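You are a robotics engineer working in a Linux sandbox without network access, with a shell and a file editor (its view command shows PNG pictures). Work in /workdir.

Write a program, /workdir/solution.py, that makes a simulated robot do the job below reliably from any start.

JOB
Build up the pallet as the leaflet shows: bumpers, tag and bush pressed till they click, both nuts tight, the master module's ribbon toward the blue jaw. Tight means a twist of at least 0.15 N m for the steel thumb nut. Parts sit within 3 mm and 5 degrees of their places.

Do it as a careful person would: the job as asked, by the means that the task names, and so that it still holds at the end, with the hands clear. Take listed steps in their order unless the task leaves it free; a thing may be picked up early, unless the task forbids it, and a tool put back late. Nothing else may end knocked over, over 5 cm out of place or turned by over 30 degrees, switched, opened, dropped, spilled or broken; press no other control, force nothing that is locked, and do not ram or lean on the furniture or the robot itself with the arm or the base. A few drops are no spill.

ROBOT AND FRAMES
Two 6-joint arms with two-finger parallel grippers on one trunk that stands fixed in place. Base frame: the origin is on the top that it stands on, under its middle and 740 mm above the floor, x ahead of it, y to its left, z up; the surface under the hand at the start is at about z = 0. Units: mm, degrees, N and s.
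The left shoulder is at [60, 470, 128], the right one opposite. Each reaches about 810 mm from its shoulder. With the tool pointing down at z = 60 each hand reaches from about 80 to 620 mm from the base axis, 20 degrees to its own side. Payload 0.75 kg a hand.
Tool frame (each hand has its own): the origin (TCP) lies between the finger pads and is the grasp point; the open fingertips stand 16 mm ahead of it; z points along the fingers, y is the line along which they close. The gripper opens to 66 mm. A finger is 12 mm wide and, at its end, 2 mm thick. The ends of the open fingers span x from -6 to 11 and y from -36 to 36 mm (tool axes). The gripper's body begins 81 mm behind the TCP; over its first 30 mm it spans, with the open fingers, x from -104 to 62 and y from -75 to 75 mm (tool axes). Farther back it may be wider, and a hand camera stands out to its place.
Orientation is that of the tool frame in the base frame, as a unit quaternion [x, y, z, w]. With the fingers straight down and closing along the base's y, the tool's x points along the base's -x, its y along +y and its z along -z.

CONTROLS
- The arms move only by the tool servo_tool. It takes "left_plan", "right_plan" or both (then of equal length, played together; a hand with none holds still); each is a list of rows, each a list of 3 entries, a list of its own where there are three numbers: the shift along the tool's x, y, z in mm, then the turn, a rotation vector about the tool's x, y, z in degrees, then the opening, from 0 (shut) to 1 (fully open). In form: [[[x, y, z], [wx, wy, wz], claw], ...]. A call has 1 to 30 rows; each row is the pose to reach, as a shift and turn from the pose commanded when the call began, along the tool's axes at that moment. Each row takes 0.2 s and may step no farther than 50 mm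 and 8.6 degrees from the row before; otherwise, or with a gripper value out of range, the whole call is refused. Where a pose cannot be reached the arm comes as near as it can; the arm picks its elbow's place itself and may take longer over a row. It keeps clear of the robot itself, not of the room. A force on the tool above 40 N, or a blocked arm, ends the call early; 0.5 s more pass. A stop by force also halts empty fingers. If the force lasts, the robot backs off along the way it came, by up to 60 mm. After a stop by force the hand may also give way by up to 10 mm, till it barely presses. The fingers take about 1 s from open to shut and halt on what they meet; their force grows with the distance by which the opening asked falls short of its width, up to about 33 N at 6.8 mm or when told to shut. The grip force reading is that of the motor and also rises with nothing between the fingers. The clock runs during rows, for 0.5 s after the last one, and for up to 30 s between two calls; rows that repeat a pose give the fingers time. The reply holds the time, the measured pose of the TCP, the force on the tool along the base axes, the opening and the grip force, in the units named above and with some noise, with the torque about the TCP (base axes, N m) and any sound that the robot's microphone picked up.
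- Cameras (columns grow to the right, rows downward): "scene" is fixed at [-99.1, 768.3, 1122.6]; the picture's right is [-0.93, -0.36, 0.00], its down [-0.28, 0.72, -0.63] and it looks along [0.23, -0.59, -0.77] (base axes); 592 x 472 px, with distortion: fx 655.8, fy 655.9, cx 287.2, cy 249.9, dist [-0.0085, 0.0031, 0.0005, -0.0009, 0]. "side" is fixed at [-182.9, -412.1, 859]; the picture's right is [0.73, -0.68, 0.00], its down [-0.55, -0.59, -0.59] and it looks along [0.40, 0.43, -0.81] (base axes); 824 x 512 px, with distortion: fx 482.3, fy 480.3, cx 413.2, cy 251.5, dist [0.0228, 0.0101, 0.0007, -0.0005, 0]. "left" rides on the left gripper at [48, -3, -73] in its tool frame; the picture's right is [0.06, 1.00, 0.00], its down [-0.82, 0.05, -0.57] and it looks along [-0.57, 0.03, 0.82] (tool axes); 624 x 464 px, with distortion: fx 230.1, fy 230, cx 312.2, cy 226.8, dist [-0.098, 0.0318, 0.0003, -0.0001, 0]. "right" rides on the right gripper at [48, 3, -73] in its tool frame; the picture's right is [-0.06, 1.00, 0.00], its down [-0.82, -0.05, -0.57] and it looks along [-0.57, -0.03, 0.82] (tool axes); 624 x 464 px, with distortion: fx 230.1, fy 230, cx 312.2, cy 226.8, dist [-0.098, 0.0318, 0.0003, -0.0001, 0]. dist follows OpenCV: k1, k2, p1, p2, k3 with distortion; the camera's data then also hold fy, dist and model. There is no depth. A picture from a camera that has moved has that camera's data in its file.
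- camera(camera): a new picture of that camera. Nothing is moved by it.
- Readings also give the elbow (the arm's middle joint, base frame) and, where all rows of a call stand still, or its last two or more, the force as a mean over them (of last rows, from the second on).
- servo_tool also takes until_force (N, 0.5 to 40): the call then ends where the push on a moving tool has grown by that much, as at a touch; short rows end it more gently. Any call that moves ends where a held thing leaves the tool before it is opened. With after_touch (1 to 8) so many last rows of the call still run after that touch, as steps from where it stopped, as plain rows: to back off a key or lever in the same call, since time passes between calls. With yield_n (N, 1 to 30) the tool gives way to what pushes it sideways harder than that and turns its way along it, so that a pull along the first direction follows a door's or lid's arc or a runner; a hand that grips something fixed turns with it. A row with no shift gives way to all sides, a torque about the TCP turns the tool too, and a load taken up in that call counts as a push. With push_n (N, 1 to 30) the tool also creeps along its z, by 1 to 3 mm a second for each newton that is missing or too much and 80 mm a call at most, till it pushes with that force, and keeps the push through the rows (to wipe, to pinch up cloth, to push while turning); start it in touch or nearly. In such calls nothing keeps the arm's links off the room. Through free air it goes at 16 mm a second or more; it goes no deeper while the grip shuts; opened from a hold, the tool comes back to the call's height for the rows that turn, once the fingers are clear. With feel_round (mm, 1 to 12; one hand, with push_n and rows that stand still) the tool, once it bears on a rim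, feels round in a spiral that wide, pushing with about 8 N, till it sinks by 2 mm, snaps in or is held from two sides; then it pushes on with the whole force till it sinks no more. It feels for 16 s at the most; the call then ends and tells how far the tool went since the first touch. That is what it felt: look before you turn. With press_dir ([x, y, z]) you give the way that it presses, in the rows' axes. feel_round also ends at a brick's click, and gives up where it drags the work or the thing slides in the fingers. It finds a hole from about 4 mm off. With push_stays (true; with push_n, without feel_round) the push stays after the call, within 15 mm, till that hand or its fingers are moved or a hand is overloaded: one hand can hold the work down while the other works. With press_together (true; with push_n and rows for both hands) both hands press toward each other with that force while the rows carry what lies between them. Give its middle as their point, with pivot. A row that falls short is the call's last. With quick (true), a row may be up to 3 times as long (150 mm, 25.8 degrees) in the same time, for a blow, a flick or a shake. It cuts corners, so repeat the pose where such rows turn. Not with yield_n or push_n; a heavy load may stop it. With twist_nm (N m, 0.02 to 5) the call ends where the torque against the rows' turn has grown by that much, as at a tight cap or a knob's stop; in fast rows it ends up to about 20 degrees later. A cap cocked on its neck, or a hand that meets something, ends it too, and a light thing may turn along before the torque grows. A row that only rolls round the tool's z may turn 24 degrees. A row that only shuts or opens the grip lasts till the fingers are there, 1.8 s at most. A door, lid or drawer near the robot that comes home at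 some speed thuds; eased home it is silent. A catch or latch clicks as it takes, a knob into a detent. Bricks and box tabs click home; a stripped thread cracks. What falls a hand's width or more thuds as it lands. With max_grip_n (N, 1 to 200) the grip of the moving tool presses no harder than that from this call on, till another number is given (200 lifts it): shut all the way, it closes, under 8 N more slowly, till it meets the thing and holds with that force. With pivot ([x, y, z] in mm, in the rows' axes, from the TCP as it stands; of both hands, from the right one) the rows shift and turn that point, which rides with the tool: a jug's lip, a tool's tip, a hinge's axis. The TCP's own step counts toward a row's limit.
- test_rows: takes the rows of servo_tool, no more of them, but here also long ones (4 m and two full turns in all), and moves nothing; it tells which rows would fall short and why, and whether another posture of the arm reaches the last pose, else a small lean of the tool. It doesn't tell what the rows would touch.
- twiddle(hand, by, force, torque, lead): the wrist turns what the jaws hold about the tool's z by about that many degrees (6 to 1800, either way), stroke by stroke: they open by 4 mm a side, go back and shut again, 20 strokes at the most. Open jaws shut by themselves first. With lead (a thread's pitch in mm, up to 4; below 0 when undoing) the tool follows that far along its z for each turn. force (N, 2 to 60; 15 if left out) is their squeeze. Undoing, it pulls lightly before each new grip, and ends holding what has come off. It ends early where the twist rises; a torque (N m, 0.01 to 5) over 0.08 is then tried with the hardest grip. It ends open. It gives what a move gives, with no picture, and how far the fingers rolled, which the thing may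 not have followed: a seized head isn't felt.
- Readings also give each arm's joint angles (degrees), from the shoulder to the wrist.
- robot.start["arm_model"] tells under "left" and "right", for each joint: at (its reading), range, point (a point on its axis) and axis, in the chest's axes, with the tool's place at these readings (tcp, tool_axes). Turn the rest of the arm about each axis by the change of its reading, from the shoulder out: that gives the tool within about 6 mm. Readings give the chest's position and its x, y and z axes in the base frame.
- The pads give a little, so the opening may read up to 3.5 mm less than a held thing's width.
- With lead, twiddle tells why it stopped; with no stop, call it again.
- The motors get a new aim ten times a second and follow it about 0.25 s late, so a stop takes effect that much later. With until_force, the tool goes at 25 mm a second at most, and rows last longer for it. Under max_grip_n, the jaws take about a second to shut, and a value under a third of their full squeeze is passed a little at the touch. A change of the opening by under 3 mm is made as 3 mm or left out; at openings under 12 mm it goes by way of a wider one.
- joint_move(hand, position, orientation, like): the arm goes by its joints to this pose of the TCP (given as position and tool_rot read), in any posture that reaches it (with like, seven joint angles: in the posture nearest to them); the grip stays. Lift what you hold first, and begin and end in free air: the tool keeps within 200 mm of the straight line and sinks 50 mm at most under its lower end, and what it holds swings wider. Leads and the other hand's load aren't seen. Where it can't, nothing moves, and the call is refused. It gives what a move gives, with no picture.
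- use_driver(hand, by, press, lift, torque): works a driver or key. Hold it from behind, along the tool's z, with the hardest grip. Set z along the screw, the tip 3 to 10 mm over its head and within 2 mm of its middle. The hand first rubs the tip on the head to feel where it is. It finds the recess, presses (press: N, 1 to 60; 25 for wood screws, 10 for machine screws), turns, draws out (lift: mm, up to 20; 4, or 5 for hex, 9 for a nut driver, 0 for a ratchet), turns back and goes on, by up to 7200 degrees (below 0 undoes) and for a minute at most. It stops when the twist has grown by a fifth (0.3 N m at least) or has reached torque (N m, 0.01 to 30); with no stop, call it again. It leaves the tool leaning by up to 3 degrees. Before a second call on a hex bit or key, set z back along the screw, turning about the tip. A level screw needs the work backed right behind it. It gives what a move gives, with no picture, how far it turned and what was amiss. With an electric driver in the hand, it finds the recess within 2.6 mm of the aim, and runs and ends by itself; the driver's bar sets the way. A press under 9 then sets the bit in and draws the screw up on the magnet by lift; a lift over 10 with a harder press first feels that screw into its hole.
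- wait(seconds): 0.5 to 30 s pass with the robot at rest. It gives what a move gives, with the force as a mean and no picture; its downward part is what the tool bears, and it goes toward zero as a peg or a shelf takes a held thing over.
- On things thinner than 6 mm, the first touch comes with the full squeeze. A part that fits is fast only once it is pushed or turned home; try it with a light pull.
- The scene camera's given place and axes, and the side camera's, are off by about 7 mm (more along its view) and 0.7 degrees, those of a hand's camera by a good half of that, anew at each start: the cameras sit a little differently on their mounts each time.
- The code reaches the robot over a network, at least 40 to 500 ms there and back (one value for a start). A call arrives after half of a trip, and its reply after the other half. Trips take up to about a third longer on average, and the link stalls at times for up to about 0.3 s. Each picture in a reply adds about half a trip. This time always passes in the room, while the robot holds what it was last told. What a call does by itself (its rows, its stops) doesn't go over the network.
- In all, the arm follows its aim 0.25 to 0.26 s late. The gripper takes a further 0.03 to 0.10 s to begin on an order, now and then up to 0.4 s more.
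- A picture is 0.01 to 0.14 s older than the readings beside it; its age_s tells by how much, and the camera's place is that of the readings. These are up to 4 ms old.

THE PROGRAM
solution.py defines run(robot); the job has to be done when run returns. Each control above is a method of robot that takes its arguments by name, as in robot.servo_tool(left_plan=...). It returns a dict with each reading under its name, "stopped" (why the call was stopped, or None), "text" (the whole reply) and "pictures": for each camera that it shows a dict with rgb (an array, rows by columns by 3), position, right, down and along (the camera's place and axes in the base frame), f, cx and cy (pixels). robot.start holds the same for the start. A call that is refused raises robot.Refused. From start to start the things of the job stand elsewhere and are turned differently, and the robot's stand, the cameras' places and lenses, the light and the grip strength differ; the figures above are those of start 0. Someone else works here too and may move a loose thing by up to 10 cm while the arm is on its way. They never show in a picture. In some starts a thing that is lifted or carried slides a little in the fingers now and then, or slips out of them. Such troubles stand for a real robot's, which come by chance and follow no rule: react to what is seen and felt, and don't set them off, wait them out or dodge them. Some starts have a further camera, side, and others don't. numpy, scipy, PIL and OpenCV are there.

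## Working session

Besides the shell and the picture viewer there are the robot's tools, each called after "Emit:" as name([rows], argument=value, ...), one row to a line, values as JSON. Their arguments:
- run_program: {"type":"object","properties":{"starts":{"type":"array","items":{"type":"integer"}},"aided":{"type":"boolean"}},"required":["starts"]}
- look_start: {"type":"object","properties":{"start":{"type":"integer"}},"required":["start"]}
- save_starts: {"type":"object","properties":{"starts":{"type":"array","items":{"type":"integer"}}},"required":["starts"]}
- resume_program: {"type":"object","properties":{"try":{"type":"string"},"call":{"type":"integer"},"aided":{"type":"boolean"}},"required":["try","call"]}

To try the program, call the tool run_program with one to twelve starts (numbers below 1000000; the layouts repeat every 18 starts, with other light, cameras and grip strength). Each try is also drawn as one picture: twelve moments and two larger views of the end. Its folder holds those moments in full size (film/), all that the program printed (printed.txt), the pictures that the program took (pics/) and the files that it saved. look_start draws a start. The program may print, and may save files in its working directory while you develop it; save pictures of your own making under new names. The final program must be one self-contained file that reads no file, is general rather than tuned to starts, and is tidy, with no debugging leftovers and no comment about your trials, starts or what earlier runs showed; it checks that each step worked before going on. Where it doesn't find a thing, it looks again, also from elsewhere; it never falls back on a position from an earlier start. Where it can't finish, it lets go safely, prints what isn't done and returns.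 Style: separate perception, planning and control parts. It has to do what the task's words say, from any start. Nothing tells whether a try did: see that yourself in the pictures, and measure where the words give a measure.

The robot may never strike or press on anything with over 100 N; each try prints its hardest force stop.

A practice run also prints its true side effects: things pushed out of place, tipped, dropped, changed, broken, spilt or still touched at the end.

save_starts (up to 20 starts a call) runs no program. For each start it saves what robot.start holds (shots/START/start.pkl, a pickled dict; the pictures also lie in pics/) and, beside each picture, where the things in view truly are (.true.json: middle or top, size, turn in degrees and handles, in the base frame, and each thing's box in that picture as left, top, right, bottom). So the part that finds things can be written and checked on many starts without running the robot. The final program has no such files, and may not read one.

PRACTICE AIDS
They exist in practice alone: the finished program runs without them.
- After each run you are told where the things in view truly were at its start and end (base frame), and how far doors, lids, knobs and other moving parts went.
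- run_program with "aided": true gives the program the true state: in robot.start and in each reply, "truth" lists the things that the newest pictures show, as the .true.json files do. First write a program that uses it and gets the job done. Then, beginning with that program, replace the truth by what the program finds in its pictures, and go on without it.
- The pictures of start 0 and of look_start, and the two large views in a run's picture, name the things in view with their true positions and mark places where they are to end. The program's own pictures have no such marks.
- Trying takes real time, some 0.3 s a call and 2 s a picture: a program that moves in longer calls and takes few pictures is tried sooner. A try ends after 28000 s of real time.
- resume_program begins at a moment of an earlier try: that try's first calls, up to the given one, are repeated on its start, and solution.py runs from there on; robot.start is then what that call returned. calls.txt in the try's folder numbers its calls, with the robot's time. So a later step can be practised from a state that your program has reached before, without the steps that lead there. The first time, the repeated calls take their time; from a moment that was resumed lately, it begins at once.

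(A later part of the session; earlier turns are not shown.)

```bash
cd /workdir; cat src/80_builder.py src/47_workplace.py
```

```text
# ======================================================================================
# The job
# ======================================================================================

SIDES = {"left": 1, "right": -1}


class Builder:
    ATTEMPTS = 8        # setbacks allowed within one stage

    def __init__(self, robot):
        start = robot.start
        chest = np.array(start["chest position"], float)
        chains = {side: Chain(start["arm_model"][side], chest) for side in SIDES}
        mounts = {}
        for side in SIDES:
            rotation = Rotation.from_quat(start[side + "_tool_rot"]).as_matrix()
            tool = pose(start[side + "_position"], rotation)
            mounts[side] = inverse(tool) @ Picture(start["pictures"][side]).given
        self.calibration = Calibration(chains, mounts)
        self.workplace = Workplace(self.calibration)
        self.planner = Planner(self.workplace, chains)
        self.hands = {side: Hand(Arm(robot, side, chains[side], self.calibration), self.workplace)
                      for side in SIDES}
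        self.out = set(SIDES)       # the hands that aren't parked
        self.stages = leaflet()
        self.done = set()

    # ---- the two hands

    def park(self, side):
        hand = self.hands[side]
        hand.travel(hand_pose((280, 430 * SIDES[side], 170), 0))
        self.out.discard(side)

    def hand(self, side):
        """A hand, with the other one out of its way."""
        for other in self.out - {side}:
            self.park(other)
        self.out.add(side)
        return self.hands[side]

    def view_from(self, side, goal):
        hand = self.hand(side)
        hand.travel(goal, FULL_OPENING)
        return hand.arm.look()

    # ---- finding the pallet and the parts

    def locate_pallet(self, first_views):
        def views():
            yield from first_views
            for y in (40, -40, 150, -150):
                yield self.view_from("left" if y > 0 else "right", hand_pose((260, y, 200), 0))

        for view in views():
            fit = find_pallet(view, self.workplace.base_shape)
            if fit:
                return fit.placed
        raise Setback("the pallet isn't to be seen")

    def calibrate(self, side):
        """Looks at the pallet from several sides, to learn where the hand truly is."""
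        chain, centre = self.hands[side].arm.chain, self.workplace.pallet[:3, 3]
        heading = chain.heading(centre)
        out, across, up = turn((0, 0, heading)).T
        centre = centre - out * max(chain.span(centre) - 500, 0)
        views = []
        for reach, height, roll, lean in ((10, 150, 0, 0 * out), (-60, 130, 0, -20 * across),
                                          (0, 110, 90, 18 * out), (10, 100, -90, -18 * out),
                                          (-20, 100, 150 * SIDES[side], 5 * across)):
            view = self.view_from(side, hand_pose(centre + reach * out + height * up,
                                                  heading + roll, lean))
            if views and view.sight_pallet(self.workplace.base_shape):
                views.append(view)
                continue
            fit = find_pallet(view, self.workplace.base_shape)
            if fit:
                self.calibration.add(side, view.angles, fit)
                views.append(view)
        trace("calibrated", side, len(views), self.calibration._own(side), self.calibration.values[-3:])  #dev
        if len(views) < 3:
            raise Setback("the {} hand doesn't see the pallet".format(side))
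        return views

    def survey(self, side):
        """Notes the parts that lie on one side of the pallet."""
        x, y = self.workplace.pallet[:2, 3]
        view = self.view_from(side, hand_pose((x + 10, y + 290 * SIDES[side], 190), 0))
        found = self.workplace.see_parts(view, KINDS)
        if found:
            x, y, _ = np.median([part.position for part in found], axis=0)
            self.workplace.see_parts(self.view_from(side, hand_pose((x + 15, y, 130), 0)), KINDS)

    def get_bearings(self, start):
        views = [hand.arm.view_in(start) for hand in self.hands.values()]
        for view in views:
            view.sight_fingers()
        self.calibration.expect_pallet(self.locate_pallet(views))
        views = []
        for side in SIDES:
            views += self.calibrate(side)
            self.survey(side)
        self.workplace.see_table(views)
        trace("loose", [(p.kind.name[-6:], p.position, p.support) for p in self.workplace.loose])  #dev

    def search(self, kind):
        """Looks for a part of this kind, first where the hands are, then all over the table."""
        def views():
            for side in list(self.out):
                x, y, _ = self.hands[side].arm.tool[:3, 3]
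                yield self.view_from(side, hand_pose((x, y, 140), 0))
            for y in (300, 150, 450, 0, -150, -300, -450):
                for x in (200, 340):
                    yield self.view_from("left" if y >= 0 else "right", hand_pose((x, y, 150), 0))

        if not any(self.workplace.see_parts(view, [kind]) for view in views()):
            raise Setback("no {} is to be seen".format(kind.name))

    # ---- building

    def mount(self, hand, transfer):
        step, sounds = transfer.step, len(hand.arm.sounds)
        hand.insert(step, transfer.seat_turn)
        hand.let_go()
        self.inspect(hand, step, 6.0 if step.finish == "screw" else 0.0)
        if step.finish is None or step.finish == "click" and hand.clicked(sounds):
            self.done.add(step)

    def finish(self, step):
        """Presses a mounted part till it clicks, or tightens it."""
        side, turn_by = self.planner.stance(step)
        trace("=====", side, "finish", step)  #dev
        hand = self.hand(side)
        if step.finish == "click":
            sounds = len(hand.arm.sounds)
            hand.press(step, turn_by)
            if not hand.clicked(sounds):
                raise Setback("the {} doesn't click".format(step))
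        elif not hand.screw(step):
            raise Setback("the {} isn't tight".format(step))
        self.inspect(hand, step)
        self.done.add(step)

    def inspect(self, hand, step, height=0.0):
        """Checks that a step's part sits in its place, or at this height over it."""
        workplace = self.workplace
        workplace.mounted.setdefault(step, inverse(workplace.pallet) @ workplace.seat(step))
        view = hand.look_at(step)
        part = workplace.see_at_seat(view, step, height)
        checkpoint("truth", hand, step)  #dev
        if part:
            off = twist_between(workplace.seat(step), part.pose)
            if norm(off[:2]) < 2.5 and off[2] < height + 3.5 and tilt_of(part.pose) < 6:
                workplace.mount(step, part.pose)
                return
            workplace.loose.append(part)
        del workplace.mounted[step]
        raise Setback("the {} doesn't sit in its place".format(step))

    def advance(self, steps):
        """Finishes one of these steps, or mounts its part, or brings a part within reach."""
        for step in steps:
            if step in self.workplace.mounted:
                return self.finish(step)
        transfer = self.planner.next_transfer(steps)
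        if transfer is None:
            return self.search(steps[0].kind)
        trace("=====", transfer.side, transfer.step or ("relay", transfer.spot[:2, 3]), transfer.part.position, transfer.cost)  #dev
        hand = self.hand(transfer.side)
        origin = transfer.part.pose @ flat_pose(0, 0, 0, transfer.source_turn)
        hand.pick(transfer)
        try:
            if transfer.step:
                self.mount(hand, transfer)
            else:
                hand.set_down(transfer.spot)
        except Setback:
            if hand.held:
                hand.set_down(origin)
            raise

    def build(self):
        for stage in self.stages:
            for _ in range(self.ATTEMPTS + 3 * len(stage)):
                steps = [step for step in stage if step not in self.done]
                if not steps:
                    break
                checkpoint("state", self)  #dev
                try:
                    self.advance(steps)
                except Setback as setback:
                    print("Trying again:", setback)
            if not self.done.issuperset(stage):
                raise Setback("too many setbacks")

    def withdraw(self):
        for side in list(self.out):
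            self.park(side)


def run(robot):
    builder = Builder(robot)
    try:
        builder.get_bearings(robot.start)
        builder.build()
    except (Setback, robot.Refused) as setback:
        print("Giving up:", setback)
    builder.withdraw()
    left = [str(step) for stage in builder.stages for step in stage if step not in builder.done]
    print("Not done: " + ", ".join(left) if left else "The pallet is built up.")


# ======================================================================================
# Perception: what is known of the workplace
# ======================================================================================

class Workplace:
    """The pallet with what is mounted on it, the loose parts, and where the table is bare."""

    BARE_CENTRE, BARE_RADIUS, BARE_PITCH = np.array([260.0, 0.0]), 240, 4.0
    LEAFLET_GAP = 170.0     # the leaflet stands at least this far behind the pallet's middle

    def __init__(self, calibration):
        self.calibration = calibration
        self.base_shape = pallet_shape()
        self.mounted = {}       # the pose of each step's part in the pallet's axes
        self.loose = []
        cells = int(2 * self.BARE_RADIUS / self.BARE_PITCH)
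        self.bare = np.zeros((cells, cells), bool)

    @property
    def pallet(self):
        return self.calibration.pallet

    def seat(self, step):
        if step.host is None:
            return self.pallet @ step.seat
        return self.pallet @ self.mounted[step.host] @ inverse(step.host.seat) @ step.seat

    def mounted_things(self, *but):
        return [(step.kind.shape, self.pallet @ placed)
                for step, placed in self.mounted.items() if step not in but]

    def things(self, but=None):
        return ([(self.base_shape, self.pallet)] + self.mounted_things()
                + [(part.kind.shape, part.pose) for part in self.loose if part is not but])

    def over_pallet(self, position, margin=0.0):
        return np.abs(carry(inverse(self.pallet), position)[:2]).max() < 80 + margin

    def top_along(self, start, end, radius):
        """The height of the highest thing within the radius of a level way."""
        posts = [(part.position, part.kind.radius, part.position[2] + part.kind.height)
                 for part in self.loose]
        posts += [((self.pallet @ placed)[:3, 3], step.kind.radius, placed[2, 3] + step.kind.height)
                  for step, placed in self.mounted.items()]
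        posts += [(self.pallet[:3, 3], 115, 23)]
        posts += [(carry(self.pallet, (x, 0, 0)), 5, 50) for x in (-58, 58)]
        way, top = end[:2] - start[:2], 10.0
        for position, size, height in posts:
            share = np.clip((position[:2] - start[:2]) @ way / (way @ way + 1e-6), 0, 1)
            if norm(start[:2] + share * way - position[:2]) < radius + size:
                top = max(top, height)
        return top

    # ---- the pallet and what is on it

    def see_pallet(self, view, extra=()):
        """Follows the pallet, which slides when it is pushed; tells whether it was seen."""
        for slide in (0.7, 5.0):
            self.calibration.loosen(slide)
            if view.sight_pallet(self.base_shape, self.mounted_things() + list(extra)):
                return True
        return False

    def see_host(self, view, step, extra=()):
        """Measures where the part that carries a step's seat lies within its play."""
        host = step.host
        fit = view.fit(host.kind.shape, self.pallet @ self.mounted[host],
                       variances(0.5, 0.5, 0.2, 0.1, 0.1, 0.5 if host.kind.period else 0.1),
                       self.mounted_things(host) + list(extra))
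        trace("host", fit.support, fit.count, twist_between(self.pallet @ host.seat, fit.placed))  #dev
        if fit.support > host.kind.least and fit.count > 30:
            self.mount(host, fit.placed)

    def mount(self, step, placed):
        local = inverse(self.pallet) @ placed
        yaw = wrap(yaw_of(local), step.kind.period) if step.kind.period else 0.0
        self.mounted[step] = flat_pose(*local[:2, 3], step.seat[2, 3], yaw)

    def see_at_seat(self, view, step, height):
        """The step's part as it is seen at about this height over its seat, or None."""
        kind, things = step.kind, [(self.base_shape, self.pallet)] + self.mounted_things(step)
        spin = 2.0 if kind.period else 0.1
        fits = [view.fit(kind.shape, pose((0, 0, height)) @ self.seat(step), spread, things)
                for spread in (variances(0.8, 0.8, 1.2, 1.5, 1.5, spin),
                               variances(3, 3, 4, 9, 9, 2 * spin))]
        trace("at seat", [(f.support, f.count, twist_between(self.seat(step), f.placed)) for f in fits])  #dev
        fit = fits[1] if fits[1].support > fits[0].support + 0.1 else fits[0]
        if fit.support > 0.8 * kind.least and view.has_colours(kind, fit.placed, True):
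            return Part(kind, fit.placed, fit.spread, fit.support)
        return None

    # ---- loose parts

    def see_parts(self, view, kinds):
        """Notes the parts of these kinds that lie about; returns them."""
        found = [part for part in find_parts(view, kinds) if not self.over_pallet(part.position)
                 and part.position[0] < self.pallet[0, 3] + self.LEAFLET_GAP]
        found = [part for part in found if not any(
            overlap(part, old) and old.kind is not part.kind and old.support > part.support
            for old in self.loose)]
        self.loose = found + [old for old in self.loose
                              if not any(overlap(part, old) for part in found)]
        trace("found", [(p.kind.name[-6:], p.support) for p in found])  #dev
        return found

    def see_again(self, view, part, slip):
        """Refines a part's pose, which may be off by `slip` more than thought; tells whether
        the part is still there."""
        kind = part.kind
        spread = part.spread + variances(slip, slip, slip / 2, slip / 6, slip / 6,
                                         slip / 2 if kind.period else 0.1)
        fit = view.fit(kind.shape, part.pose, spread, self.things(part))
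        trace("again", kind.name, fit.support, fit.count, twist_between(part.pose, fit.placed))  #dev
        if fit.support < 0.72:
            rivals = find_parts(view, [kind], part.position[2], part.position, kind.radius + 25)
            if any(rival.support > fit.support + 0.1 and overlap(rival, part)
                   and norm(rival.position[:2] - fit.placed[:2, 3]) > 2 for rival in rivals):
                return False
        if fit.support < 0.9 * kind.least or not view.has_colours(kind, fit.placed, True):
            return False
        part.pose, part.spread, part.support = fit.placed, fit.spread, fit.support
        return True

    def see_held(self, view, held):
        """Measures how a part lies in the fingers; tells whether it is seen there."""
        kind, things = held.kind, self.mounted_things()
        spin = 0.7 if kind.period else 0.1
        fits = [view.fit(kind.shape, view.tool @ held.squared(), spread, things)
                for spread in (variances(0.9, 0.4, 0.9, 0.8, 2.5, spin),
                               variances(3, 0.5, 3, 1.2, 10, spin))]
        fit = fits[1] if fits[1].support > fits[0].support + 0.06 else fits[0]
        trace("held", [f.support for f in fits], fit.count, twist_between(view.tool @ held.meant, fit.placed))  #dev
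        if fit.support < 0.7 * kind.least:
            return False
        held.pose = inverse(view.tool) @ fit.placed
        return True

    # ---- the bare table

    def see_table(self, views):
        """Marks the cells that show the colour of the table behind the pallet."""
        tops = [TopView(view, 0, self.BARE_PITCH, self.BARE_CENTRE, self.BARE_RADIUS)
                for view in views]
        for top in tops:
            rows, columns = np.nonzero(top.valid)
            places = top.place(rows[:, None], columns[:, None])
            colours = top.image[top.valid]
            tints = colours / (colours.sum(1, keepdims=True) + 1)
            x, y = (places - self.pallet[:2, 3]).T
            beside = (np.abs(x) > 120) & (np.abs(x) < 160) & (np.abs(y) < 70)
            if beside.sum() > 40:
                alike = np.linalg.norm(tints - np.median(tints[beside], axis=0), axis=1) < 0.035
                alike &= colours.sum(1) > 0.65 * np.median(colours[beside].sum(1))
                self.bare[self._cells(places[alike])] = True

    def _cells(self, places):
        cells = np.rint((places - self.BARE_CENTRE + self.BARE_RADIUS) / self.BARE_PITCH)
        cells = cells.astype(int).clip(0, len(self.bare) - 1)
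        return cells[..., 1], cells[..., 0]

    def room_at(self, places):
        """How far the table is bare round these places."""
        bare = cv2.medianBlur(self.bare.astype(np.uint8), 3)
        room = cv2.distanceTransform(np.pad(bare[1:-1, 1:-1], 1), cv2.DIST_L2, 5)
        room = room[self._cells(places)] * self.BARE_PITCH
        for part in self.loose:
            room = np.minimum(room, np.linalg.norm(places - part.position[:2], axis=-1)
                              - part.kind.radius)
        return room
```

```bash
cd /workdir; cat src/30_edges.py src/40_calibration.py src/45_views.py
```

```text
# ======================================================================================
# Perception: pictures, and fitting shapes to their edges
# ======================================================================================

def edge_field(image, blur, half_contrast=12.0):
    """The edges of a colour image as vectors at twice the angle of their normals. Their
    length nears 1 for all edges that are well above the given contrast."""
    dx, dy = (cv2.Sobel(image, cv2.CV_32F, k, 1 - k, scale=1 / 8) for k in (1, 0))
    xx, yy, xy = ((a * b).sum(2) for a, b in ((dx, dx), (dy, dy), (dx, dy)))
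    field = np.dstack([xx - yy, 2 * xy]) / (xx + yy + half_contrast ** 2)[:, :, None]
    return cv2.GaussianBlur(field, (0, 0), blur)


def doubled(normals):
    x, y = normals.T
    return np.c_[x * x - y * y, 2 * x * y]


class Picture:
    """A picture with its lens. Camera axes: x to the right, y down, z along the view."""

    def __init__(self, data):
        self.rgb = np.asarray(data["rgb"])[:, :, :3]
        self.smooth = cv2.GaussianBlur(self.rgb.astype(np.float32), (0, 0), 0.6)
        self.height, self.width = self.rgb.shape[:2]
        self.focal = np.array([data["f"], data.get("fy", data["f"])], float)
        self.centre = np.array([data["cx"], data["cy"]], float)
        self.dist = np.array(data.get("dist", np.zeros(5)), float)
        axes = np.array([data["right"], data["down"], data["along"]], float).T
        self.given = pose(data["position"], Rotation.from_matrix(axes).as_matrix())
        self.edges = edge_field(self.smooth, 0.7)

    def project(self, points):
        depth = np.maximum(points[:, 2], 1e-3)
        x, y = points[:, 0] / depth, points[:, 1] / depth
        k1, k2, p1, p2, k3 = self.dist
        r2 = x * x + y * y
        gain = 1 + np.minimum(r2, 4) * (k1 + np.minimum(r2, 4) * (k2 + np.minimum(r2, 4) * k3))
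        return np.c_[x * gain + 2 * p1 * x * y + p2 * (r2 + 2 * x * x),
                     y * gain + p1 * (r2 + 2 * y * y) + 2 * p2 * x * y] * self.focal + self.centre

    def inside(self, pixels, border=3):
        return ((pixels > border) & (pixels < (self.width - 1 - border,
                                               self.height - 1 - border))).all(1)

    def rays(self, pixels):
        lens = np.array([[self.focal[0], 0, self.centre[0]], [0, self.focal[1], self.centre[1]],
                         [0, 0, 1]])
        pixels = np.asarray(pixels, float).reshape(-1, 1, 2)
        criteria = (cv2.TERM_CRITERIA_COUNT, 30, 0)
        flat = cv2.undistortPointsIter(pixels, lens, self.dist, None, None, criteria)[:, 0]
        return np.c_[flat, np.ones(len(flat))]

    def colours(self, pixels):
        """The colours at a 2-D array of pixel places."""
        return cv2.remap(self.smooth, pixels.astype(np.float32), None, cv2.INTER_CUBIC,
                         borderMode=cv2.BORDER_REPLICATE)


class Outline:
    """The visible edge points of a shape, each with the picture's contrast across it."""

    STEP = 0.5

    def __init__(self, picture, shape, placed, others, reach, spacing=2.5):
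        eye = inverse(placed)[:3, 3]
        points, tangents, numbers = shape.edge_points(eye, spacing / picture.focal[0])
        seen = carry(placed, points)
        keep = (seen[:, 2] > 15) & picture.inside(picture.project(seen))
        keep &= ~shape.hides(points, eye, -0.12)
        for other, where, margin in others:
            back = inverse(where)
            keep[keep] = ~other.hides(carry(back, seen[keep]), back[:3, 3], margin)
        self.keep = keep
        self.points, self.numbers, seen = points[keep], numbers[keep], seen[keep]
        self.count = len(seen)
        if not self.count:
            return
        self.pixels = picture.project(seen)
        rates = np.stack([(picture.project(seen + 0.01 * axis) - self.pixels) * 100
                          for axis in placed[:3, :3].T], axis=2)
        along = np.einsum("nij,nj->ni", rates, tangents[keep])
        along /= np.linalg.norm(along, axis=1, keepdims=True) + 1e-9
        self.normals = np.c_[along[:, 1], -along[:, 0]]
        by_shift = np.einsum("ni,nij->nj", self.normals, rates)
        self.jacobian = np.c_[by_shift, np.cross(self.points, by_shift) * RAD]
        self.flow = np.concatenate([rates, np.cross(self.points[:, None], rates) * RAD], axis=2)
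        self.half = int(reach / self.STEP) + 2
        offsets = np.arange(-self.half - 1, self.half + 2) * self.STEP
        grid = self.pixels[:, None] + offsets[None, :, None] * self.normals[:, None]
        profile = sum(picture.colours(grid + s * along[:, None]) for s in (-0.9, 0, 0.9)) / 3
        self.slope = profile[:, 2:] - profile[:, :-2]
        self.contrast = np.linalg.norm(self.slope, axis=2)

    def peaks(self):
        """Offsets and strengths of the contrast's maxima; the strength is 0 elsewhere."""
        left, mid, right = self.contrast[:, :-2], self.contrast[:, 1:-1], self.contrast[:, 2:]
        found = (mid > left) & (mid >= right)
        fine = 0.5 * (left - right) / np.minimum(left - 2 * mid + right, -1e-6)
        offsets = (np.arange(1 - self.half, self.half) + np.where(found, fine, 0)) * self.STEP
        return offsets, np.where(found, mid, 0)

    def matches(self, expected, width):
        """For each point the edge that best fits its expected offset, and a weight for it."""
        offsets, strength = self.peaks()
        merit = strength * np.exp(-0.5 * ((offsets - expected[:, None]) / (1.5 * width)) ** 2)
        pick = np.arange(self.count), merit.argmax(1)
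        offset, strength = offsets[pick], strength[pick]
        weight = strength ** 4 / (strength ** 4 + 9.0 ** 4)
        return offset, weight / (1 + ((offset - expected) / width) ** 2) ** 2

    def evidence(self, width):
        """Normal equations for the twist that moves the points onto their edges. Each edge
        may lie a little to one side as a whole, which is left out of the evidence."""
        offset, weight = self.matches(np.zeros(self.count), width)
        weight = weight / max(0.3, width / 2) ** 2
        J = self.jacobian
        members = (self.numbers[:, None] == np.unique(self.numbers)) * weight[:, None]
        shared = J.T @ members
        scaled = shared / (members.sum(0) + 1 / max(0.15, width / 5) ** 2)
        return (J.T @ (weight[:, None] * J) - scaled @ shared.T,
                J.T @ (weight * offset) - scaled @ (members.T @ offset))

    def support(self):
        """The share of the points that lie on an edge."""
        return float(self.matches(np.zeros(self.count), 1.0)[1].mean()) if self.count else 0.0


class Fit:
    """The pose of a shape in the camera's axes that best suits the picture and a first guess.
    `spread` is the covariance of the guess, as a twist in the shape's axes."""

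    FEWEST = 12

    def __init__(self, picture, shape, guess, spread, others=()):
        self.pose, self.information = guess, np.zeros((6, 6))
        self.support, self.count = 0.0, 0
        self.outline = None
        trust = np.linalg.inv(spread)
        if not self._search(picture, shape, spread, others):
            return
        for width in (1.6, 1.0, 0.7, 0.55):
            outline = Outline(picture, shape, self.pose, others, 2 + 2 * width)
            if outline.count < self.FEWEST:
                return
            self.information, pull = outline.evidence(width)
            pull += trust @ twist_between(self.pose, guess)
            self.pose = nudged(self.pose, np.linalg.solve(self.information + trust, pull))
        self.outline = Outline(picture, shape, self.pose, others, 3)
        self.support, self.count = self.outline.support(), self.outline.count
        self.spread = np.linalg.inv(self.information + trust)
        moved = twist_between(guess, self.pose)
        self.surprise = float(np.sqrt(moved @ trust @ moved))

    def _search(self, picture, shape, spread, others):
        """Tries many poses about the guess, in ever narrower rounds."""
        draws = np.random.default_rng(0).normal(size=(2500, 6))
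        draws[0] = 0
        root = np.linalg.cholesky(spread)
        for scale in (1.2, 0.5, 0.22, 0.1):
            outline = Outline(picture, shape, self.pose, others, 1, 3.5)
            if outline.count < self.FEWEST / 2:
                return False
            wander = scale * np.sqrt(((outline.jacobian @ root) ** 2).sum(1).mean())
            if wander < 0.6:
                break
            field = cv2.GaussianBlur(picture.edges, (0, 0), max(0.3, wander / 7))
            twists = scale * draws @ root.T
            pixels = outline.pixels + (twists @ outline.flow.reshape(-1, 6).T).reshape(
                len(twists), -1, 2)
            found = cv2.remap(field, pixels.astype(np.float32), None, cv2.INTER_LINEAR)
            merit = found.reshape(len(twists), -1) @ doubled(outline.normals).ravel()
            merit *= 1 - 0.006 * scale ** 2 * (draws ** 2).sum(1)
            self.pose = nudged(self.pose, twists[merit.argmax()])
        return True


def variances(*deviations):
    return np.diag(np.square(np.array(deviations, float)))


# ======================================================================================
# Perception: where the hands truly are
# ======================================================================================

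class Calibration:
    """Joint offsets, sag and camera mount of both arms, and the pallet's place, from
    sightings of the pallet and of the fingers."""

    ARM_SPREAD = np.array([2.5, 1.5, 1.5, 4.5, 2.5, 3.5,        # joint offsets
                           0.5, 0.5,                            # sag of shoulder and elbow
                           2.6, 2.6, 5.0, 0.3, 0.3, 0.3])       # camera mount
    SIZE = len(ARM_SPREAD)
    DRIFT = np.array([0.03, 0.04, 0.06, 0.1, 0.1, 0.1])
    READING_SPREAD = np.array([0.15, 0.15, 0.2, 0.05, 0.05, 0.05])

    def __init__(self, chains, mounts):
        self.chains, self.mounts = chains, mounts
        self.slots = {side: k * self.SIZE for k, side in enumerate(chains)}
        self.covariance = variances(*self.ARM_SPREAD, *self.ARM_SPREAD, 30, 30, 10)
        self.values = np.zeros(len(self.covariance))
        self.loosen(0)

    def loosen(self, slide, side=None):
        """Sums up the sightings so far, and allows that the pallet may since have slid by
        some millimetres and that the given arm's offsets may have drifted."""
        drift = np.zeros(len(self.values))
        drift[-3:] = slide, slide, 0.6 * slide
        if side:
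            drift[self.slots[side]:self.slots[side] + 6] = self.DRIFT
        self.covariance = self.covariance + variances(*drift)
        self.prior, self.trust = self.values.copy(), np.linalg.inv(self.covariance)
        self.sightings = []

    @property
    def pallet(self):
        x, y, yaw = self.values[-3:]
        return flat_pose(x, y, 0, yaw)

    def expect_pallet(self, placed):
        self.prior[-3:] = self.values[-3:] = placed[0, 3], placed[1, 3], yaw_of(placed)

    def _own(self, side):
        return self.values[self.slots[side]:self.slots[side] + self.SIZE]

    def _levers(self, side, angles):
        J = self.chains[side].forward(angles)[1]
        return -J[2, 1:3] / RAD / 300 - (1.5, 1.0)

    def offsets(self, side, angles):
        own = self._own(side)
        offsets = own[:6].copy()
        offsets[1:3] += own[6:8] * self._levers(side, angles)
        return offsets

    def tool(self, side, angles):
        return self.chains[side].place(angles + self.offsets(side, angles))

    def mount(self, side):
        return nudged(self.mounts[side], self._own(side)[8:])

    def camera(self, side, angles):
        return self.tool(side, angles) @ self.mount(side)

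    def predict(self, side, angles):
        """The pallet (the tool, if no angles are given) in the camera's axes, how its twist
        depends on the values, and how it depends on a twist of the tool."""
        slot, rates = self.slots[side], np.zeros((6, len(self.values)))
        if angles is None:
            seen, by_tool = inverse(self.mount(side)), np.zeros((6, 6))
        else:
            T, J = self.chains[side].forward(angles + self.offsets(side, angles))
            seen = inverse(T @ self.mount(side)) @ self.pallet
            by_tool = -twist_map(inverse(self.pallet) @ pose(T[:3, 3]))
            rates[:, slot:slot + 6] = by_tool @ J
            rates[:, slot + 6:slot + 8] = by_tool @ J[:, 1:3] * self._levers(side, angles)
            rates[:3, -3:-1] = self.pallet[:2, :3].T
            rates[5, -1] = 1
        rates[:, slot + 8:slot + 14] = -twist_map(inverse(seen))
        return seen, rates, by_tool

    def expectation(self, side, angles, looseness=3.0):
        """A first guess and its covariance for a Fit of the pallet or of the fingers."""
        seen, rates, by_tool = self.predict(side, angles)
        noise = by_tool @ np.diag((looseness * self.READING_SPREAD) ** 2) @ by_tool.T
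        return seen, rates @ self.covariance @ rates.T + noise + 1e-4 * np.eye(6)

    def add(self, side, angles, fit):
        self.sightings.append((side, angles, fit.pose, fit.information))
        for _ in range(3):
            self._improve()

    def _improve(self):
        normal, pull = self.trust.copy(), self.trust @ (self.prior - self.values)
        for age, (side, angles, measured, information) in enumerate(reversed(self.sightings)):
            seen, rates, by_tool = self.predict(side, angles)
            noise = variances(0.1, 0.1, 0.1, 0.03, 0.03, 0.03)
            if angles is not None:
                noise = by_tool @ np.diag((1 + age) * self.READING_SPREAD ** 2) @ by_tool.T
            weight = np.linalg.solve(np.eye(6) + information @ noise, information)
            normal += rates.T @ weight @ rates
            pull += rates.T @ weight @ twist_between(seen, measured)
        self.covariance = np.linalg.inv(normal)
        self.values += self.covariance @ pull


# ======================================================================================
# Perception: finding things in the picture of a hand's camera
# ======================================================================================

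class View:
    """A hand camera's picture and where it was taken from."""

    def __init__(self, picture, calibration, side, angles, opening):
        self.picture, self.calibration = picture, calibration
        self.side, self.angles = side, angles
        self.fingers = gripper_shape(opening)

    @property
    def tool(self):
        return self.calibration.tool(self.side, self.angles)

    @property
    def camera(self):
        return self.calibration.camera(self.side, self.angles)

    def in_the_way(self, things):
        """The fingers and the given (shape, pose) pairs, as a Fit takes them."""
        back = inverse(self.camera)
        return [(self.fingers, inverse(self.calibration.mount(self.side)), 1.0)] + [
            (shape, back @ placed, 1.2) for shape, placed in things]

    def fit(self, shape, guess, spread, things=()):
        """A Fit for a guess in the base frame; its result in that frame is `placed`."""
        fit = Fit(self.picture, shape, inverse(self.camera) @ guess, spread,
                  self.in_the_way(things))
        fit.placed = self.camera @ fit.pose
        return fit

    def sight_fingers(self):
        fit = Fit(self.picture, self.fingers, *self.calibration.expectation(self.side, None))
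        if fit.support > 0.5:
            self.calibration.add(self.side, None, fit)
        return fit

    def sight_pallet(self, shape, things=(), least=0.5):
        """Corrects the calibration by the pallet; tells whether it was where expected."""
        fit = Fit(self.picture, shape, *self.calibration.expectation(self.side, self.angles),
                  self.in_the_way(things))
        seen = fit.support > least and fit.count > 60
        if not seen or fit.surprise > 3: trace("pallet", self.side, fit.support, fit.count, fit.count and fit.surprise)  #dev
        if seen:
            self.calibration.add(self.side, self.angles, fit)
        return seen

    def shows(self, points):
        """The pixels of points in the base frame, and whether the fingers leave them free."""
        seen = carry(inverse(self.camera), points)
        pixels = self.picture.project(seen)
        free = (seen[:, 2] > 0.5 * np.hypot(seen[:, 0], seen[:, 1])) & self.picture.inside(pixels)
        mount = self.calibration.mount(self.side)
        free[free] = ~self.fingers.hides(carry(mount, seen[free]), mount[:3, 3], 2.0)
        return pixels, free

    def has_colours(self, kind, placed, hidden_counts=False):
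        """Whether a part of this kind at this pose would explain the colours seen there."""
        def borne_out(paint):
            pixels, free = self.shows(carry(placed, paint.spots))
            if free.mean() < 0.7:
                return hidden_counts
            return paint.suits(np.median(self.picture.colours(pixels[None, free])[0], axis=0))
        return all(borne_out(paint) for paint in kind.paints)


class TopView:
    """A view redrawn from above, true to scale on a level plane. Columns run along the
    base's x and rows along its y."""

    def __init__(self, view, height, pitch, centre=None, radius=300):
        eye = view.camera[:3, 3]
        if centre is None:
            centre, radius = eye[:2], min(radius, 1.25 * (eye[2] - height))
        self.pitch, self.corner = pitch, np.asarray(centre[:2]) - radius
        knots = np.linspace(0, 2 * radius, 81)
        x, y = np.meshgrid(self.corner[0] + knots, self.corner[1] + knots)
        pixels, free = view.shows(np.c_[x.ravel(), y.ravel(), np.full(x.size, height)])
        table = np.c_[pixels, free].reshape(81, 81, 3).astype(np.float32)
        at = np.arange(0, 2 * radius, pitch, dtype=np.float32) * np.float32(40 / radius)
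        table = cv2.remap(table, *np.meshgrid(at, at), cv2.INTER_LINEAR)
        column, row, width, height = cv2.boundingRect((table[:, :, 2] > 0.6).astype(np.uint8))
        table = table[row:row + max(height, 1), column:column + max(width, 1)]
        self.corner = self.place(row, column)
        self.valid = table[:, :, 2] > 0.6
        self.image = view.picture.colours(table[:, :, :2])

    def place(self, row, column):
        return self.corner + self.pitch * np.hstack([column, row])


def peaks_of(score, apart, most):
    """Rows and columns of the highest local maxima."""
    crest = cv2.dilate(score, np.ones((2 * apart + 1, 2 * apart + 1), np.uint8))
    rows, columns = np.nonzero((score == crest) & (score > 0))
    order = np.argsort(-score[rows, columns])[:most]
    return list(zip(rows[order], columns[order]))


def find_pallet(view, shape):
    """Looks for a dark square of the pallet's size and returns the best Fit there, if any."""
    top = TopView(view, DECK, 4.0, view.camera[:3, 3], 360)
    valid = top.valid.astype(np.float32)
    shade = np.log(top.image.max(2).clip(20, None))
    dark = np.tanh(4 * (np.percentile(shade[top.valid], 65) - 0.4 - shade)) * valid
    offsets = np.stack(np.meshgrid(*[np.arange(-36, 37) * top.pitch] * 2), axis=2)
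    yaws, scores = np.arange(0, 90, 5), []
    for yaw in yaws:
        reach = np.abs(offsets @ turn((0, 0, yaw))[:2, :2]).max(2)
        pattern = np.select([reach < 80, reach < 104], [1, -1], 0).astype(np.float32)
        scores.append(cv2.filter2D(dark, -1, pattern, borderType=cv2.BORDER_CONSTANT))
    scores = np.array(scores, np.float32)
    for row, column in peaks_of(scores.max(0), 15, 2):
        yaw = yaws[scores[:, row, column].argmax()]
        fits = [view.fit(shape, flat_pose(*top.place(row, column), 0, yaw + quarter),
                         variances(6, 6, 8, 3.5, 3.5, 2.5)) for quarter in (0, 90, 180, 270)]
        fits = [view.fit(shape, fit.placed, variances(2, 2, 3, 1.5, 1.5, 1)) for fit in fits]
        best = max(fits, key=lambda fit: fit.support)
        if best.support > 0.72 and best.count > 120:
            return best
    return None


def face_pattern(kind, yaw, pitch):
    """The edge field of a part's face as seen from above."""
    points, tangents, _ = kind.shape.edge_points(np.array([0, 0, 1e4]), 0.5e-4 * pitch)
    on_face = np.abs(points[:, 2] - kind.face) < 2.5
    spin = turn((0, 0, yaw))[:2, :2].T
    half = int(kind.radius / pitch) + 2
    cells = np.rint(points[on_face, :2] @ spin / pitch).astype(int) + half
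    pattern = np.zeros((2 * half + 1, 2 * half + 1, 2), np.float32)
    np.add.at(pattern, (cells[:, 1], cells[:, 0]), -doubled(tangents[on_face, :2] @ spin))
    return pattern / on_face.sum()


def likely_places(view, kind, floor, centre, radius):
    """Poses at which the edges of a kind's face match the picture, the best first."""
    pitch = max(0.8, (view.camera[2, 3] - floor) / 220)
    top = TopView(view, floor + kind.face, pitch, centre, radius)
    field = edge_field(top.image, 0.9, 7.0) * top.valid[:, :, None]
    step = np.clip(170 / kind.radius, 2.5, 12)
    yaws = np.linspace(0, 180, int(180 / step), endpoint=False) if kind.period else np.zeros(1)
    best = np.zeros(top.valid.shape, np.float32)
    best_yaw = best.copy()
    for yaw in yaws:
        pattern = face_pattern(kind, yaw, pitch)
        score = sum(cv2.filter2D(field[:, :, k], -1, pattern[:, :, k]) for k in (0, 1))
        best_yaw[score > best], best = yaw, np.maximum(best, score)
    return [flat_pose(*top.place(row, column), floor, best_yaw[row, column] + flip)
            for row, column in peaks_of(best * (best > 0.12), 5, 25)
            for flip in ((0, 180) if kind.period == 360 else (0,))]


def find_parts(view, kinds, floor=2.0, centre=None, radius=300):
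    """The parts of the given kinds that stand upright at about the floor's height."""
    found = []
    for kind in kinds:
        guesses = [guess for guess in likely_places(view, kind, floor, centre, radius)
                   if view.has_colours(kind, guess)]
        for guess in guesses[:6]:
            fit = view.fit(kind.shape, guess,
                           variances(1.5, 1.5, 2.5, 0.7, 0.7, 3 if kind.period else 0.1))
            if fit.support > kind.least and fit.count > 20 and view.has_colours(kind, fit.placed):
                found.append(Part(kind, fit.placed, fit.spread, fit.support))
    return without_overlaps(found)


def overlap(first, second):
    """Whether the middle of either part lies within the plan of the other."""
    def within(part, other):
        x, y, _ = np.abs(carry(inverse(other.pose), part.position))
        return x < other.kind.length / 2 + 3 and y < other.kind.breadth / 2 + 3
    return within(first, second) or within(second, first)


def without_overlaps(parts):
    kept = []
    for part in sorted(parts, key=lambda part: -part.support):
        if not any(overlap(part, other) for other in kept):
            kept.append(part)
    return kept
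```

```bash
cd /workdir; cat src/50_planning.py; cat dev/harness.py dev/load.py dev/resume.py dev/peek.py dev/tr.py; ls runs; df -h /workdir | tail -1
```

```text
# ======================================================================================
# Planning: which hand takes which part where, and how it is turned
# ======================================================================================

PICK_GAP, RELEASE_GAP = 16.0, 11.0      # how much wider than a part the fingers open
NEVER = 1000.0                          # the cost of what can't be done


def grasp_on(kind, placed, grip):
    """The tool's pose for taking a part, turned by `grip` against it. A nut is held on the
    axis that the wrist rolls about, other parts in the middle of the fingertips."""
    middle = 0.0 if kind is NUT else TIP_X
    foot = carry(placed, (0, 0, kind.height / 2)) - (0, 0, kind.height / 2)
    return flat_pose(*foot, yaw_of(placed) + grip) @ pose((middle, 0, kind.hold + TIP_Z)) @ DOWN


def equal_turns(kind):
    return np.arange(0, 360, kind.period or 15)


def finger_points(opening):
    """Points round the lower part of both fingers, in the tool's axes."""
    return np.array([(x, side * (opening / 2 + y), TIP_Z - up)
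                     for up in (0, 7, 14, 22, 32, 45) for side in (1, -1)
                     for x in (-1.5 - 0.37 * up, TIP_X, 8.4 + 0.2 * up)
                     for y in (0.1 * up, 2 + 0.44 * up)])


class Transfer:
    """A hand takes a part, whose axes are first turned by `source_turn`, with the given grip.
    It goes to a step's seat, turned by `seat_turn`, or else to a spot on the table."""

    def __init__(self, cost, side, part, grip, source_turn, step=None, seat_turn=0.0, spot=None):
        self.cost, self.side, self.part, self.grip = cost, side, part, grip
        self.source_turn, self.step, self.seat_turn, self.spot = source_turn, step, seat_turn, spot


class Planner:
    BODY = np.array([(x, y, -81) for x in np.linspace(-104, 75, 7) for y in np.linspace(-75, 75, 7)])

    def __init__(self, workplace, chains):
        self.workplace, self.chains = workplace, chains

    def strain(self, side, tool, least_slack=0.0):
        """A cost for how near a pose comes to the arm's limits, the robot or the leaflet."""
        chain = self.chains[side]
        roll = abs(wrap(yaw_of(tool @ DOWN) - chain.heading(tool[:3, 3])))
        slack = chain.slack(pose((0, 0, 12)) @ tool)
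        if roll > 166 or slack < least_slack:
            return NEVER
        body = carry(tool, self.BODY)
        gaps = [np.linalg.norm(body[:, :2] - centre, axis=1).min() - radius
                for centre, radius in (((0, 0), 45), (chain.shoulder[:2], 80))]
        behind = body - self.workplace.pallet[:3, 3]
        gaps.append((self.workplace.LEAFLET_GAP + 0.3 * body[:, 2] - behind[:, 0]
                     + np.maximum(np.abs(behind[:, 1]) - 260, 0)).min())
        return (2 * sum(max(10 - gap, 0) for gap in gaps) + 0.3 * max(roll - 150, 0)
                + 0.3 * max(40 - slack, 0) + 0.01 * (600 - slack))

    def crowding(self, tool, opening, things):
        """A cost for how near the open fingers come to other things."""
        points = carry(tool, finger_points(opening))
        gap = min([shape.clearance(carry(inverse(placed), points)).min()
                   for shape, placed in things if norm(placed[:2, 3] - tool[:2, 3]) < 170] + [99])
        return 2 * max(6 - gap, 0) + 10 * max(1 - gap, 0)

    def grasp_costs(self, side, kind, placed, grip, gap, things, least_slack=0.0):
        """The cost of holding a part at a pose, for each turn that leaves it the same."""
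        costs = []
        for angle in equal_turns(kind):
            tool = grasp_on(kind, placed @ flat_pose(0, 0, 0, angle), grip)
            cost = self.strain(side, tool, least_slack)
            if cost < NEVER:
                cost += self.crowding(tool, min(kind.width + gap, FULL_OPENING), things)
            costs.append(cost)
        return np.array(costs)

    def seat_costs(self, side, step, grip):
        """As above at a seat, where the camera should stand over the pallet's middle."""
        kind, seat = step.kind, self.workplace.seat(step)
        costs = self.grasp_costs(side, kind, seat, grip, RELEASE_GAP,
                                 self.workplace.mounted_things(step, step.host), 10)
        entry = pose((0, 0, step.entry - seat[2, 3])) @ grasp_on(kind, seat, grip)
        costs += NEVER * (self.chains[side].slack(entry) < 10)
        x, y = step.seat[:2, 3]
        askew = np.abs(wrap(equal_turns(kind) + grip - np.arctan2(y, x) / RAD))
        return costs + askew * (0.08 if np.hypot(x, y) > 30 else 0.0)

    def pick_costs(self, side, part, grip):
        return self.grasp_costs(side, part.kind, part.pose, grip, PICK_GAP,
                                self.workplace.things(part))

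    def ways(self, kind):
        return [(side, grip) for side in self.chains
                for grip in ((0, 180) if kind.period == 360 else (0,))]

    def next_transfer(self, steps):
        """The easiest transfer that does one of the steps, or else prepares it; or None."""
        kind = steps[0].kind
        parts = [part for part in self.workplace.loose if part.kind is kind]
        turns, direct = equal_turns(kind), []
        picks = {(part, way): self.pick_costs(way[0], part, way[1]) + 10 * (1 - part.support)
                 for part in parts for way in self.ways(kind)}
        seats = {(step, way): self.seat_costs(way[0], step, way[1])
                 for step in steps for way in self.ways(kind)}
        for (part, way), pick in picks.items():
            for step in steps:
                swing = (yaw_of(self.workplace.seat(step)) + turns[None]
                         - yaw_of(part.pose) - turns[:, None])
                costs = pick[:, None] + seats[step, way][None] + 0.015 * np.abs(wrap(swing))
                first, second = np.unravel_index(costs.argmin(), costs.shape)
                direct.append(Transfer(costs.min(), way[0], part, way[1], turns[first], step,
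                                       turns[second]))
        best = min(direct, key=lambda transfer: transfer.cost, default=None)
        if best is None or best.cost < 60:
            return best
        onward = {way: min(seats[step, way].min() for step in steps) for way in self.ways(kind)}
        relay = self.relay(kind, picks, onward)
        best = relay if relay and relay.cost + 25 < best.cost else best
        return best if best.cost < NEVER else None

    def stance(self, step):
        """The hand that best gets at a mounted part, and how it is turned against the seat."""
        costs = {side: self.seat_costs(side, step, 0) for side in self.chains}
        side = min(costs, key=lambda side: costs[side].min())
        return side, equal_turns(step.kind)[costs[side].argmin()]

    def relay(self, kind, picks, onward):
        """The easiest transfer to a bare spot from which a hand can go on to a seat."""
        things, turns, best = self.workplace.things(), equal_turns(kind), None
        for spot, tightness in self.bare_spots(kind):
            there = {(side, grip): self.grasp_costs(side, kind, spot, grip, PICK_GAP, things)
                     for side, grip in onward}
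            rest = tightness + min(there[way].min() + onward[way] for way in onward)
            for (part, way), pick in picks.items():
                cost = pick.min() + there[way].min() + rest
                if best is None or cost < best.cost:
                    best = Transfer(cost, way[0], part, way[1], turns[pick.argmin()],
                                    spot=spot @ flat_pose(0, 0, 0, turns[there[way].argmin()]))
        return best

    def bare_spots(self, kind):
        """Poses on the bare table within both hands' reach, each with a cost for tightness."""
        x, y = np.meshgrid(np.arange(110, 420, 8.0), np.arange(-120, 121, 8.0))
        places = np.c_[x.ravel(), y.ravel()]
        slack = np.array([min(chain.slack(hand_pose((*place, 45), 0))
                              for chain in self.chains.values()) for place in places])
        places, slack = places[slack > 5], slack[slack > 5]
        wide = min(kind.width + PICK_GAP, FULL_OPENING) / 2 + 4
        outline = np.array([(i * kind.length / 2, j * kind.breadth / 2, 0)
                            for i in np.linspace(-1, 1, 9) for j in (-1, 0, 1)]
                           + [(i, j * wide, 0) for i in (-6, 6) for j in (-1, 1)])
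        spots = []
        for yaw in range(0, kind.period or 1, 15):
            if kind.period:
                room = self.workplace.room_at(
                    places[:, None] + carry(flat_pose(0, 0, 0, yaw), outline)[:, :2]).min(1)
            else:
                room = self.workplace.room_at(places) - wide
            tightness = 2 * np.maximum(16 - room, 0) + NEVER * (room < 4)
            rank = (tightness + 0.3 * np.maximum(40 - slack, 0)
                    + np.maximum(165 - np.linalg.norm(places, axis=1), 0))
            spots += [(flat_pose(*places[k], 0, yaw), tightness[k])
                      for k in np.argsort(rank)[:3 if kind.period else 8] if rank[k] < NEVER]
        return spots


import pickle, time, io, base64, zlib, traceback
np.set_printoptions(precision=1, suppress=True, linewidth=250)
ROBOT = None
def fmt(a):
    if isinstance(a, (float, np.floating)): return '%.2f' % a
    if isinstance(a, np.ndarray): return '[' + ' '.join('%.1f' % v for v in a.ravel()) + ']'
    if isinstance(a, (list, tuple)): return '(' + ' '.join(fmt(v) for v in a) + ')' if len(a) else ''
    return str(a)
def trace(*a):
    if ROBOT is not None and hasattr(ROBOT, 'log'):
        ROBOT.lines.append('%d %s' % (ROBOT.n, ' '.join(fmt(v) for v in a)))
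def extra_keys(r):
    return {k: v for k, v in r.items() if not k.startswith(('left_', 'right_', 'chest', 'left j', 'right j')) and k not in ('text', 'pictures', 'truth', 'time') and v is not None}
def things(r):
    t = r.get('truth') or []
    return t['things'] if isinstance(t, dict) else t
class Logged:
    def __init__(s, robot, n=0):
        s.r = robot; s.start = robot.start; s.Refused = robot.Refused; s.log = []; s.lines = []; s.n = n; s.truth = []
    def __getattr__(s, name):
        f = getattr(s.r, name)
        def g(**k):
            s.n += 1
            r = f(**k); light = dict(r)
            light['pictures'] = {c: {a: b for a, b in p.items() if a != 'rgb'} for c, p in (r.get('pictures') or {}).items()}
            s.log.append(dict(n=s.n, call=name, args=k, reply=light))
            if name == 'camera': s.truth = things(r)
            e = {a: b for a, b in extra_keys(r).items() if a != 'heard' or 'snap' not in str(b)}
            if e and name != 'camera': trace('REPLY', name, e)
            return r
        return g
    def note(s, **k): s.log[-1].update(k)
    def save(s):
        pickle.dump(s.log, open('log.pkl', 'wb')); open('trace.txt', 'w').write('\n'.join(s.lines) + '\n')
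def dump_state(b):
    steps = [t for st in b.stages for t in st]
    class P(pickle.Pickler):
        def persistent_id(s, o):
            if o is ROBOT: return ('robot',)
            if o is b.stages: return ('stages',)
            if isinstance(o, Kind): return ('kind', o.name)
            if isinstance(o, Step): return ('step', steps.index(o))
            if o is b.workplace.base_shape: return ('base',)
            if isinstance(o, type) and globals().get(o.__name__) is o: return ('class', o.__name__)
    f = io.BytesIO(); P(f).dump(b); return f.getvalue()
def load_state(data, robot):
    stages = leaflet(); steps = [t for st in stages for t in st]
    class U(pickle.Unpickler):
        def persistent_load(s, p):
            return {'robot': lambda: robot, 'stages': lambda: stages, 'kind': lambda: [k for k in KINDS if k.name == p[1]][0],
                    'step': lambda: steps[p[1]], 'base': pallet_shape, 'class': lambda: globals()[p[1]]}[p[0]]()
    return U(io.BytesIO(data)).load()
STATES = {}
def checkpoint(what, *a):
    if what == 'state':
        STATES[ROBOT.n] = zlib.compress(dump_state(a[0])); trace('STATE')
    elif ROBOT.truth:
        hand, step = a; p = hand.workplace.seat(step)[:3, 3]
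        c = [t for t in ROBOT.truth if t['name'] == step.kind.name]
        if c:
            t = min(c, key=lambda t: norm(np.array(t['centre'][:2]) - p[:2]))
            trace('TRUTH', np.array(t['centre'][:2]) - p[:2], t['foot_top_z'], t['tilt'], t['yaw'])
RESUME = None
def experiment(builder): builder.build()
real_run = run
def run(robot):
    global ROBOT
    ROBOT = Logged(robot, RESUME[0] if RESUME else 0)
    try:
        if RESUME:
            b = load_state(zlib.decompress(base64.b64decode(RESUME[1])), ROBOT)
            try: experiment(b)
            except Setback as e: print('Giving up', e)
            b.withdraw(); print('done', len(b.done))
        else: real_run(ROBOT)
    except Exception:
        trace(traceback.format_exc()); print(traceback.format_exc()[-600:])
    finally:
        ROBOT.save(); pickle.dump(STATES, open('states.pkl', 'wb'))
import builtins
def print(*a):
    trace('PRINT', *a); builtins.print(*a)
import glob,pickle,sys,os,json,time
for f in sorted(glob.glob('/workdir/src/[0-8]*.py')): exec(compile(open(f).read(),f,'exec'))
exec(open('/workdir/dev/show.py').read())
exec(open('/workdir/dev/harness.py').read().split('import builtins')[0])
import copy
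def trace(*a):
    if VERBOSE: print(' '.join(fmt(v) for v in a))
VERBOSE=False
np.set_printoptions(precision=2,suppress=True,linewidth=200)
def draw(pic,outs,f=2,crop=None):
    im=zoom(pic.rgb,f).copy()
    for o in outs:
        if o is None or not o.count: continue
        off,w=o.matches(np.zeros(o.count),0.8)
        for p,ww in zip(o.pixels,w):
            cv2.circle(im,tuple(np.round(((p+.5)*f-.5)*8).astype(int)),7,(0,255,0) if ww>.4 else (255,0,0),-1,cv2.LINE_AA,3)
    if crop is not None: im=im[int(crop[1]*f):int(crop[3]*f),int(crop[0]*f):int(crop[2]*f)]
    return im
class Run:
    def __init__(s,d):
        s.d=d; p='/workdir/runs/'+d
        s.log=pickle.load(open(p+'/log.pkl','rb')); s.states=pickle.load(open(p+'/states.pkl','rb'))
        cams=[e for e in s.log if e['call']=='camera']
        fs=sorted([f for f in glob.glob(p+'/pics/*.png') if not os.path.basename(f).startswith('000_')],key=lambda f:int(os.path.basename(f).split('_')[0]))[-len(cams):]
        s.cam={e['n']:(e,f) for e,f in zip(cams,fs)}
        s.lines=[(int(l.split()[0]),l.rstrip()) for l in open(p+'/trace.txt') if l[0].isdigit()]
    def rgb(s,n): return cv2.imread(s.cam[n][1])[:,:,::-1].copy()
    def builder(s,n):
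        ks=[k for k in s.states if k<n] or [min(s.states)]
        return load_state(zlib.decompress(s.states[max(ks)]),None)
    def view(s,n,b=None,after=False):
        """view, builder; calibration values as before (or after) that picture"""
        e=s.cam[n][0]; b=b or s.builder(n); b.calibration.values=e['cal'].copy()
        if after:
            nxt=[k for k in s.cam if k>n]
            if nxt: b.calibration.values=s.cam[min(nxt)][0]['cal'].copy()
        b.calibration.loosen(0)
        return View(Picture(dict(e['reply']['pictures'][e['side']],rgb=s.rgb(n))),b.calibration,e['side'],e['angles'],e['width']),b
    def truth(s,n): return things(s.cam[n][0]['reply'])
import sys,pickle,base64,subprocess
d,n=sys.argv[1],int(sys.argv[2]); S=pickle.load(open(f'/workdir/runs/{d}/states.pkl','rb'))
open('/tmp/resume_part.py','w').write('\nRESUME=(%d,%r)\n'%(n,base64.b64encode(S[n]).decode()))
subprocess.run(['/workdir/dev/build.sh','dev/harness.py','/tmp/resume_part.py']+sys.argv[3:])
exec(open('/workdir/dev/load.py').read())
ims=[];lab=[]; x0,y0,x1,y1=map(int,sys.argv[3].split(','))
for a in sys.argv[4:]:
    d,ns=a.split(':'); R=Run(d)
    for n in ns.split(','):
        n=min(R.cam,key=lambda k:abs(k-int(n))); ims.append(zoom(R.rgb(n)[y0:y1,x0:x1].copy(),float(sys.argv[2]))); lab.append(d[-4:]+':'+str(n))
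grid(ims,int(sys.argv[1]),'/tmp/a.png',lab)
import sys,re
d=sys.argv[1]; lo,hi=(int(sys.argv[2]),int(sys.argv[3])) if len(sys.argv)>3 else (0,1e9)
skip=sys.argv[4].split(',') if len(sys.argv)>4 else []
out=[];last=''
for l in open(f'/workdir/runs/{d}/trace.txt'):
    l=l.rstrip(); m=re.match(r'(\d+) +(\S+) ?(.*)',l)
    if not m: out.append(l); continue
    n,k,r=int(m[1]),m[2],m[3]
    if not lo<=n<=hi or k in skip or k=='STATE': continue
    r=re.sub(r'-0\.0\b','0',r); r=re.sub(r'(\d)\.0\b(?!\d)',r'\1',r); r=re.sub(r'\b0\.(\d)',r'.\1',r)
    if k=='low':
        mm=re.match(r'\[(.*)\] (\S+) (\S+) ?(.*)',r); r='%s L%.0f%s'%(mm[1],float(mm[2]),mm[4])
        if last=='low': out[-1]+=' | '+r; continue
    last=k; out.append(f'{n} {k} {r}'[:400])
print('\n'.join(out))
002_start3
003_start0
004_start0
005_start0
005_start1
006_start0
006_start1
007_start0
008_start0
009_start0
010_start0
010_start5
011_start0
011_start5
012_start0
013_start0
013_start1
014_start0
014_start1
015_start102
015_start104
015_start105
015_start106
015_start110
015_start111
015_start114
015_start117
016_start0
016_start1
017_start1
018_start1
019_start0
019_start1
019_start2
019_start3
020_start3
021_start2
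/dev/vda        252G  2.8G   79G   4% /
```

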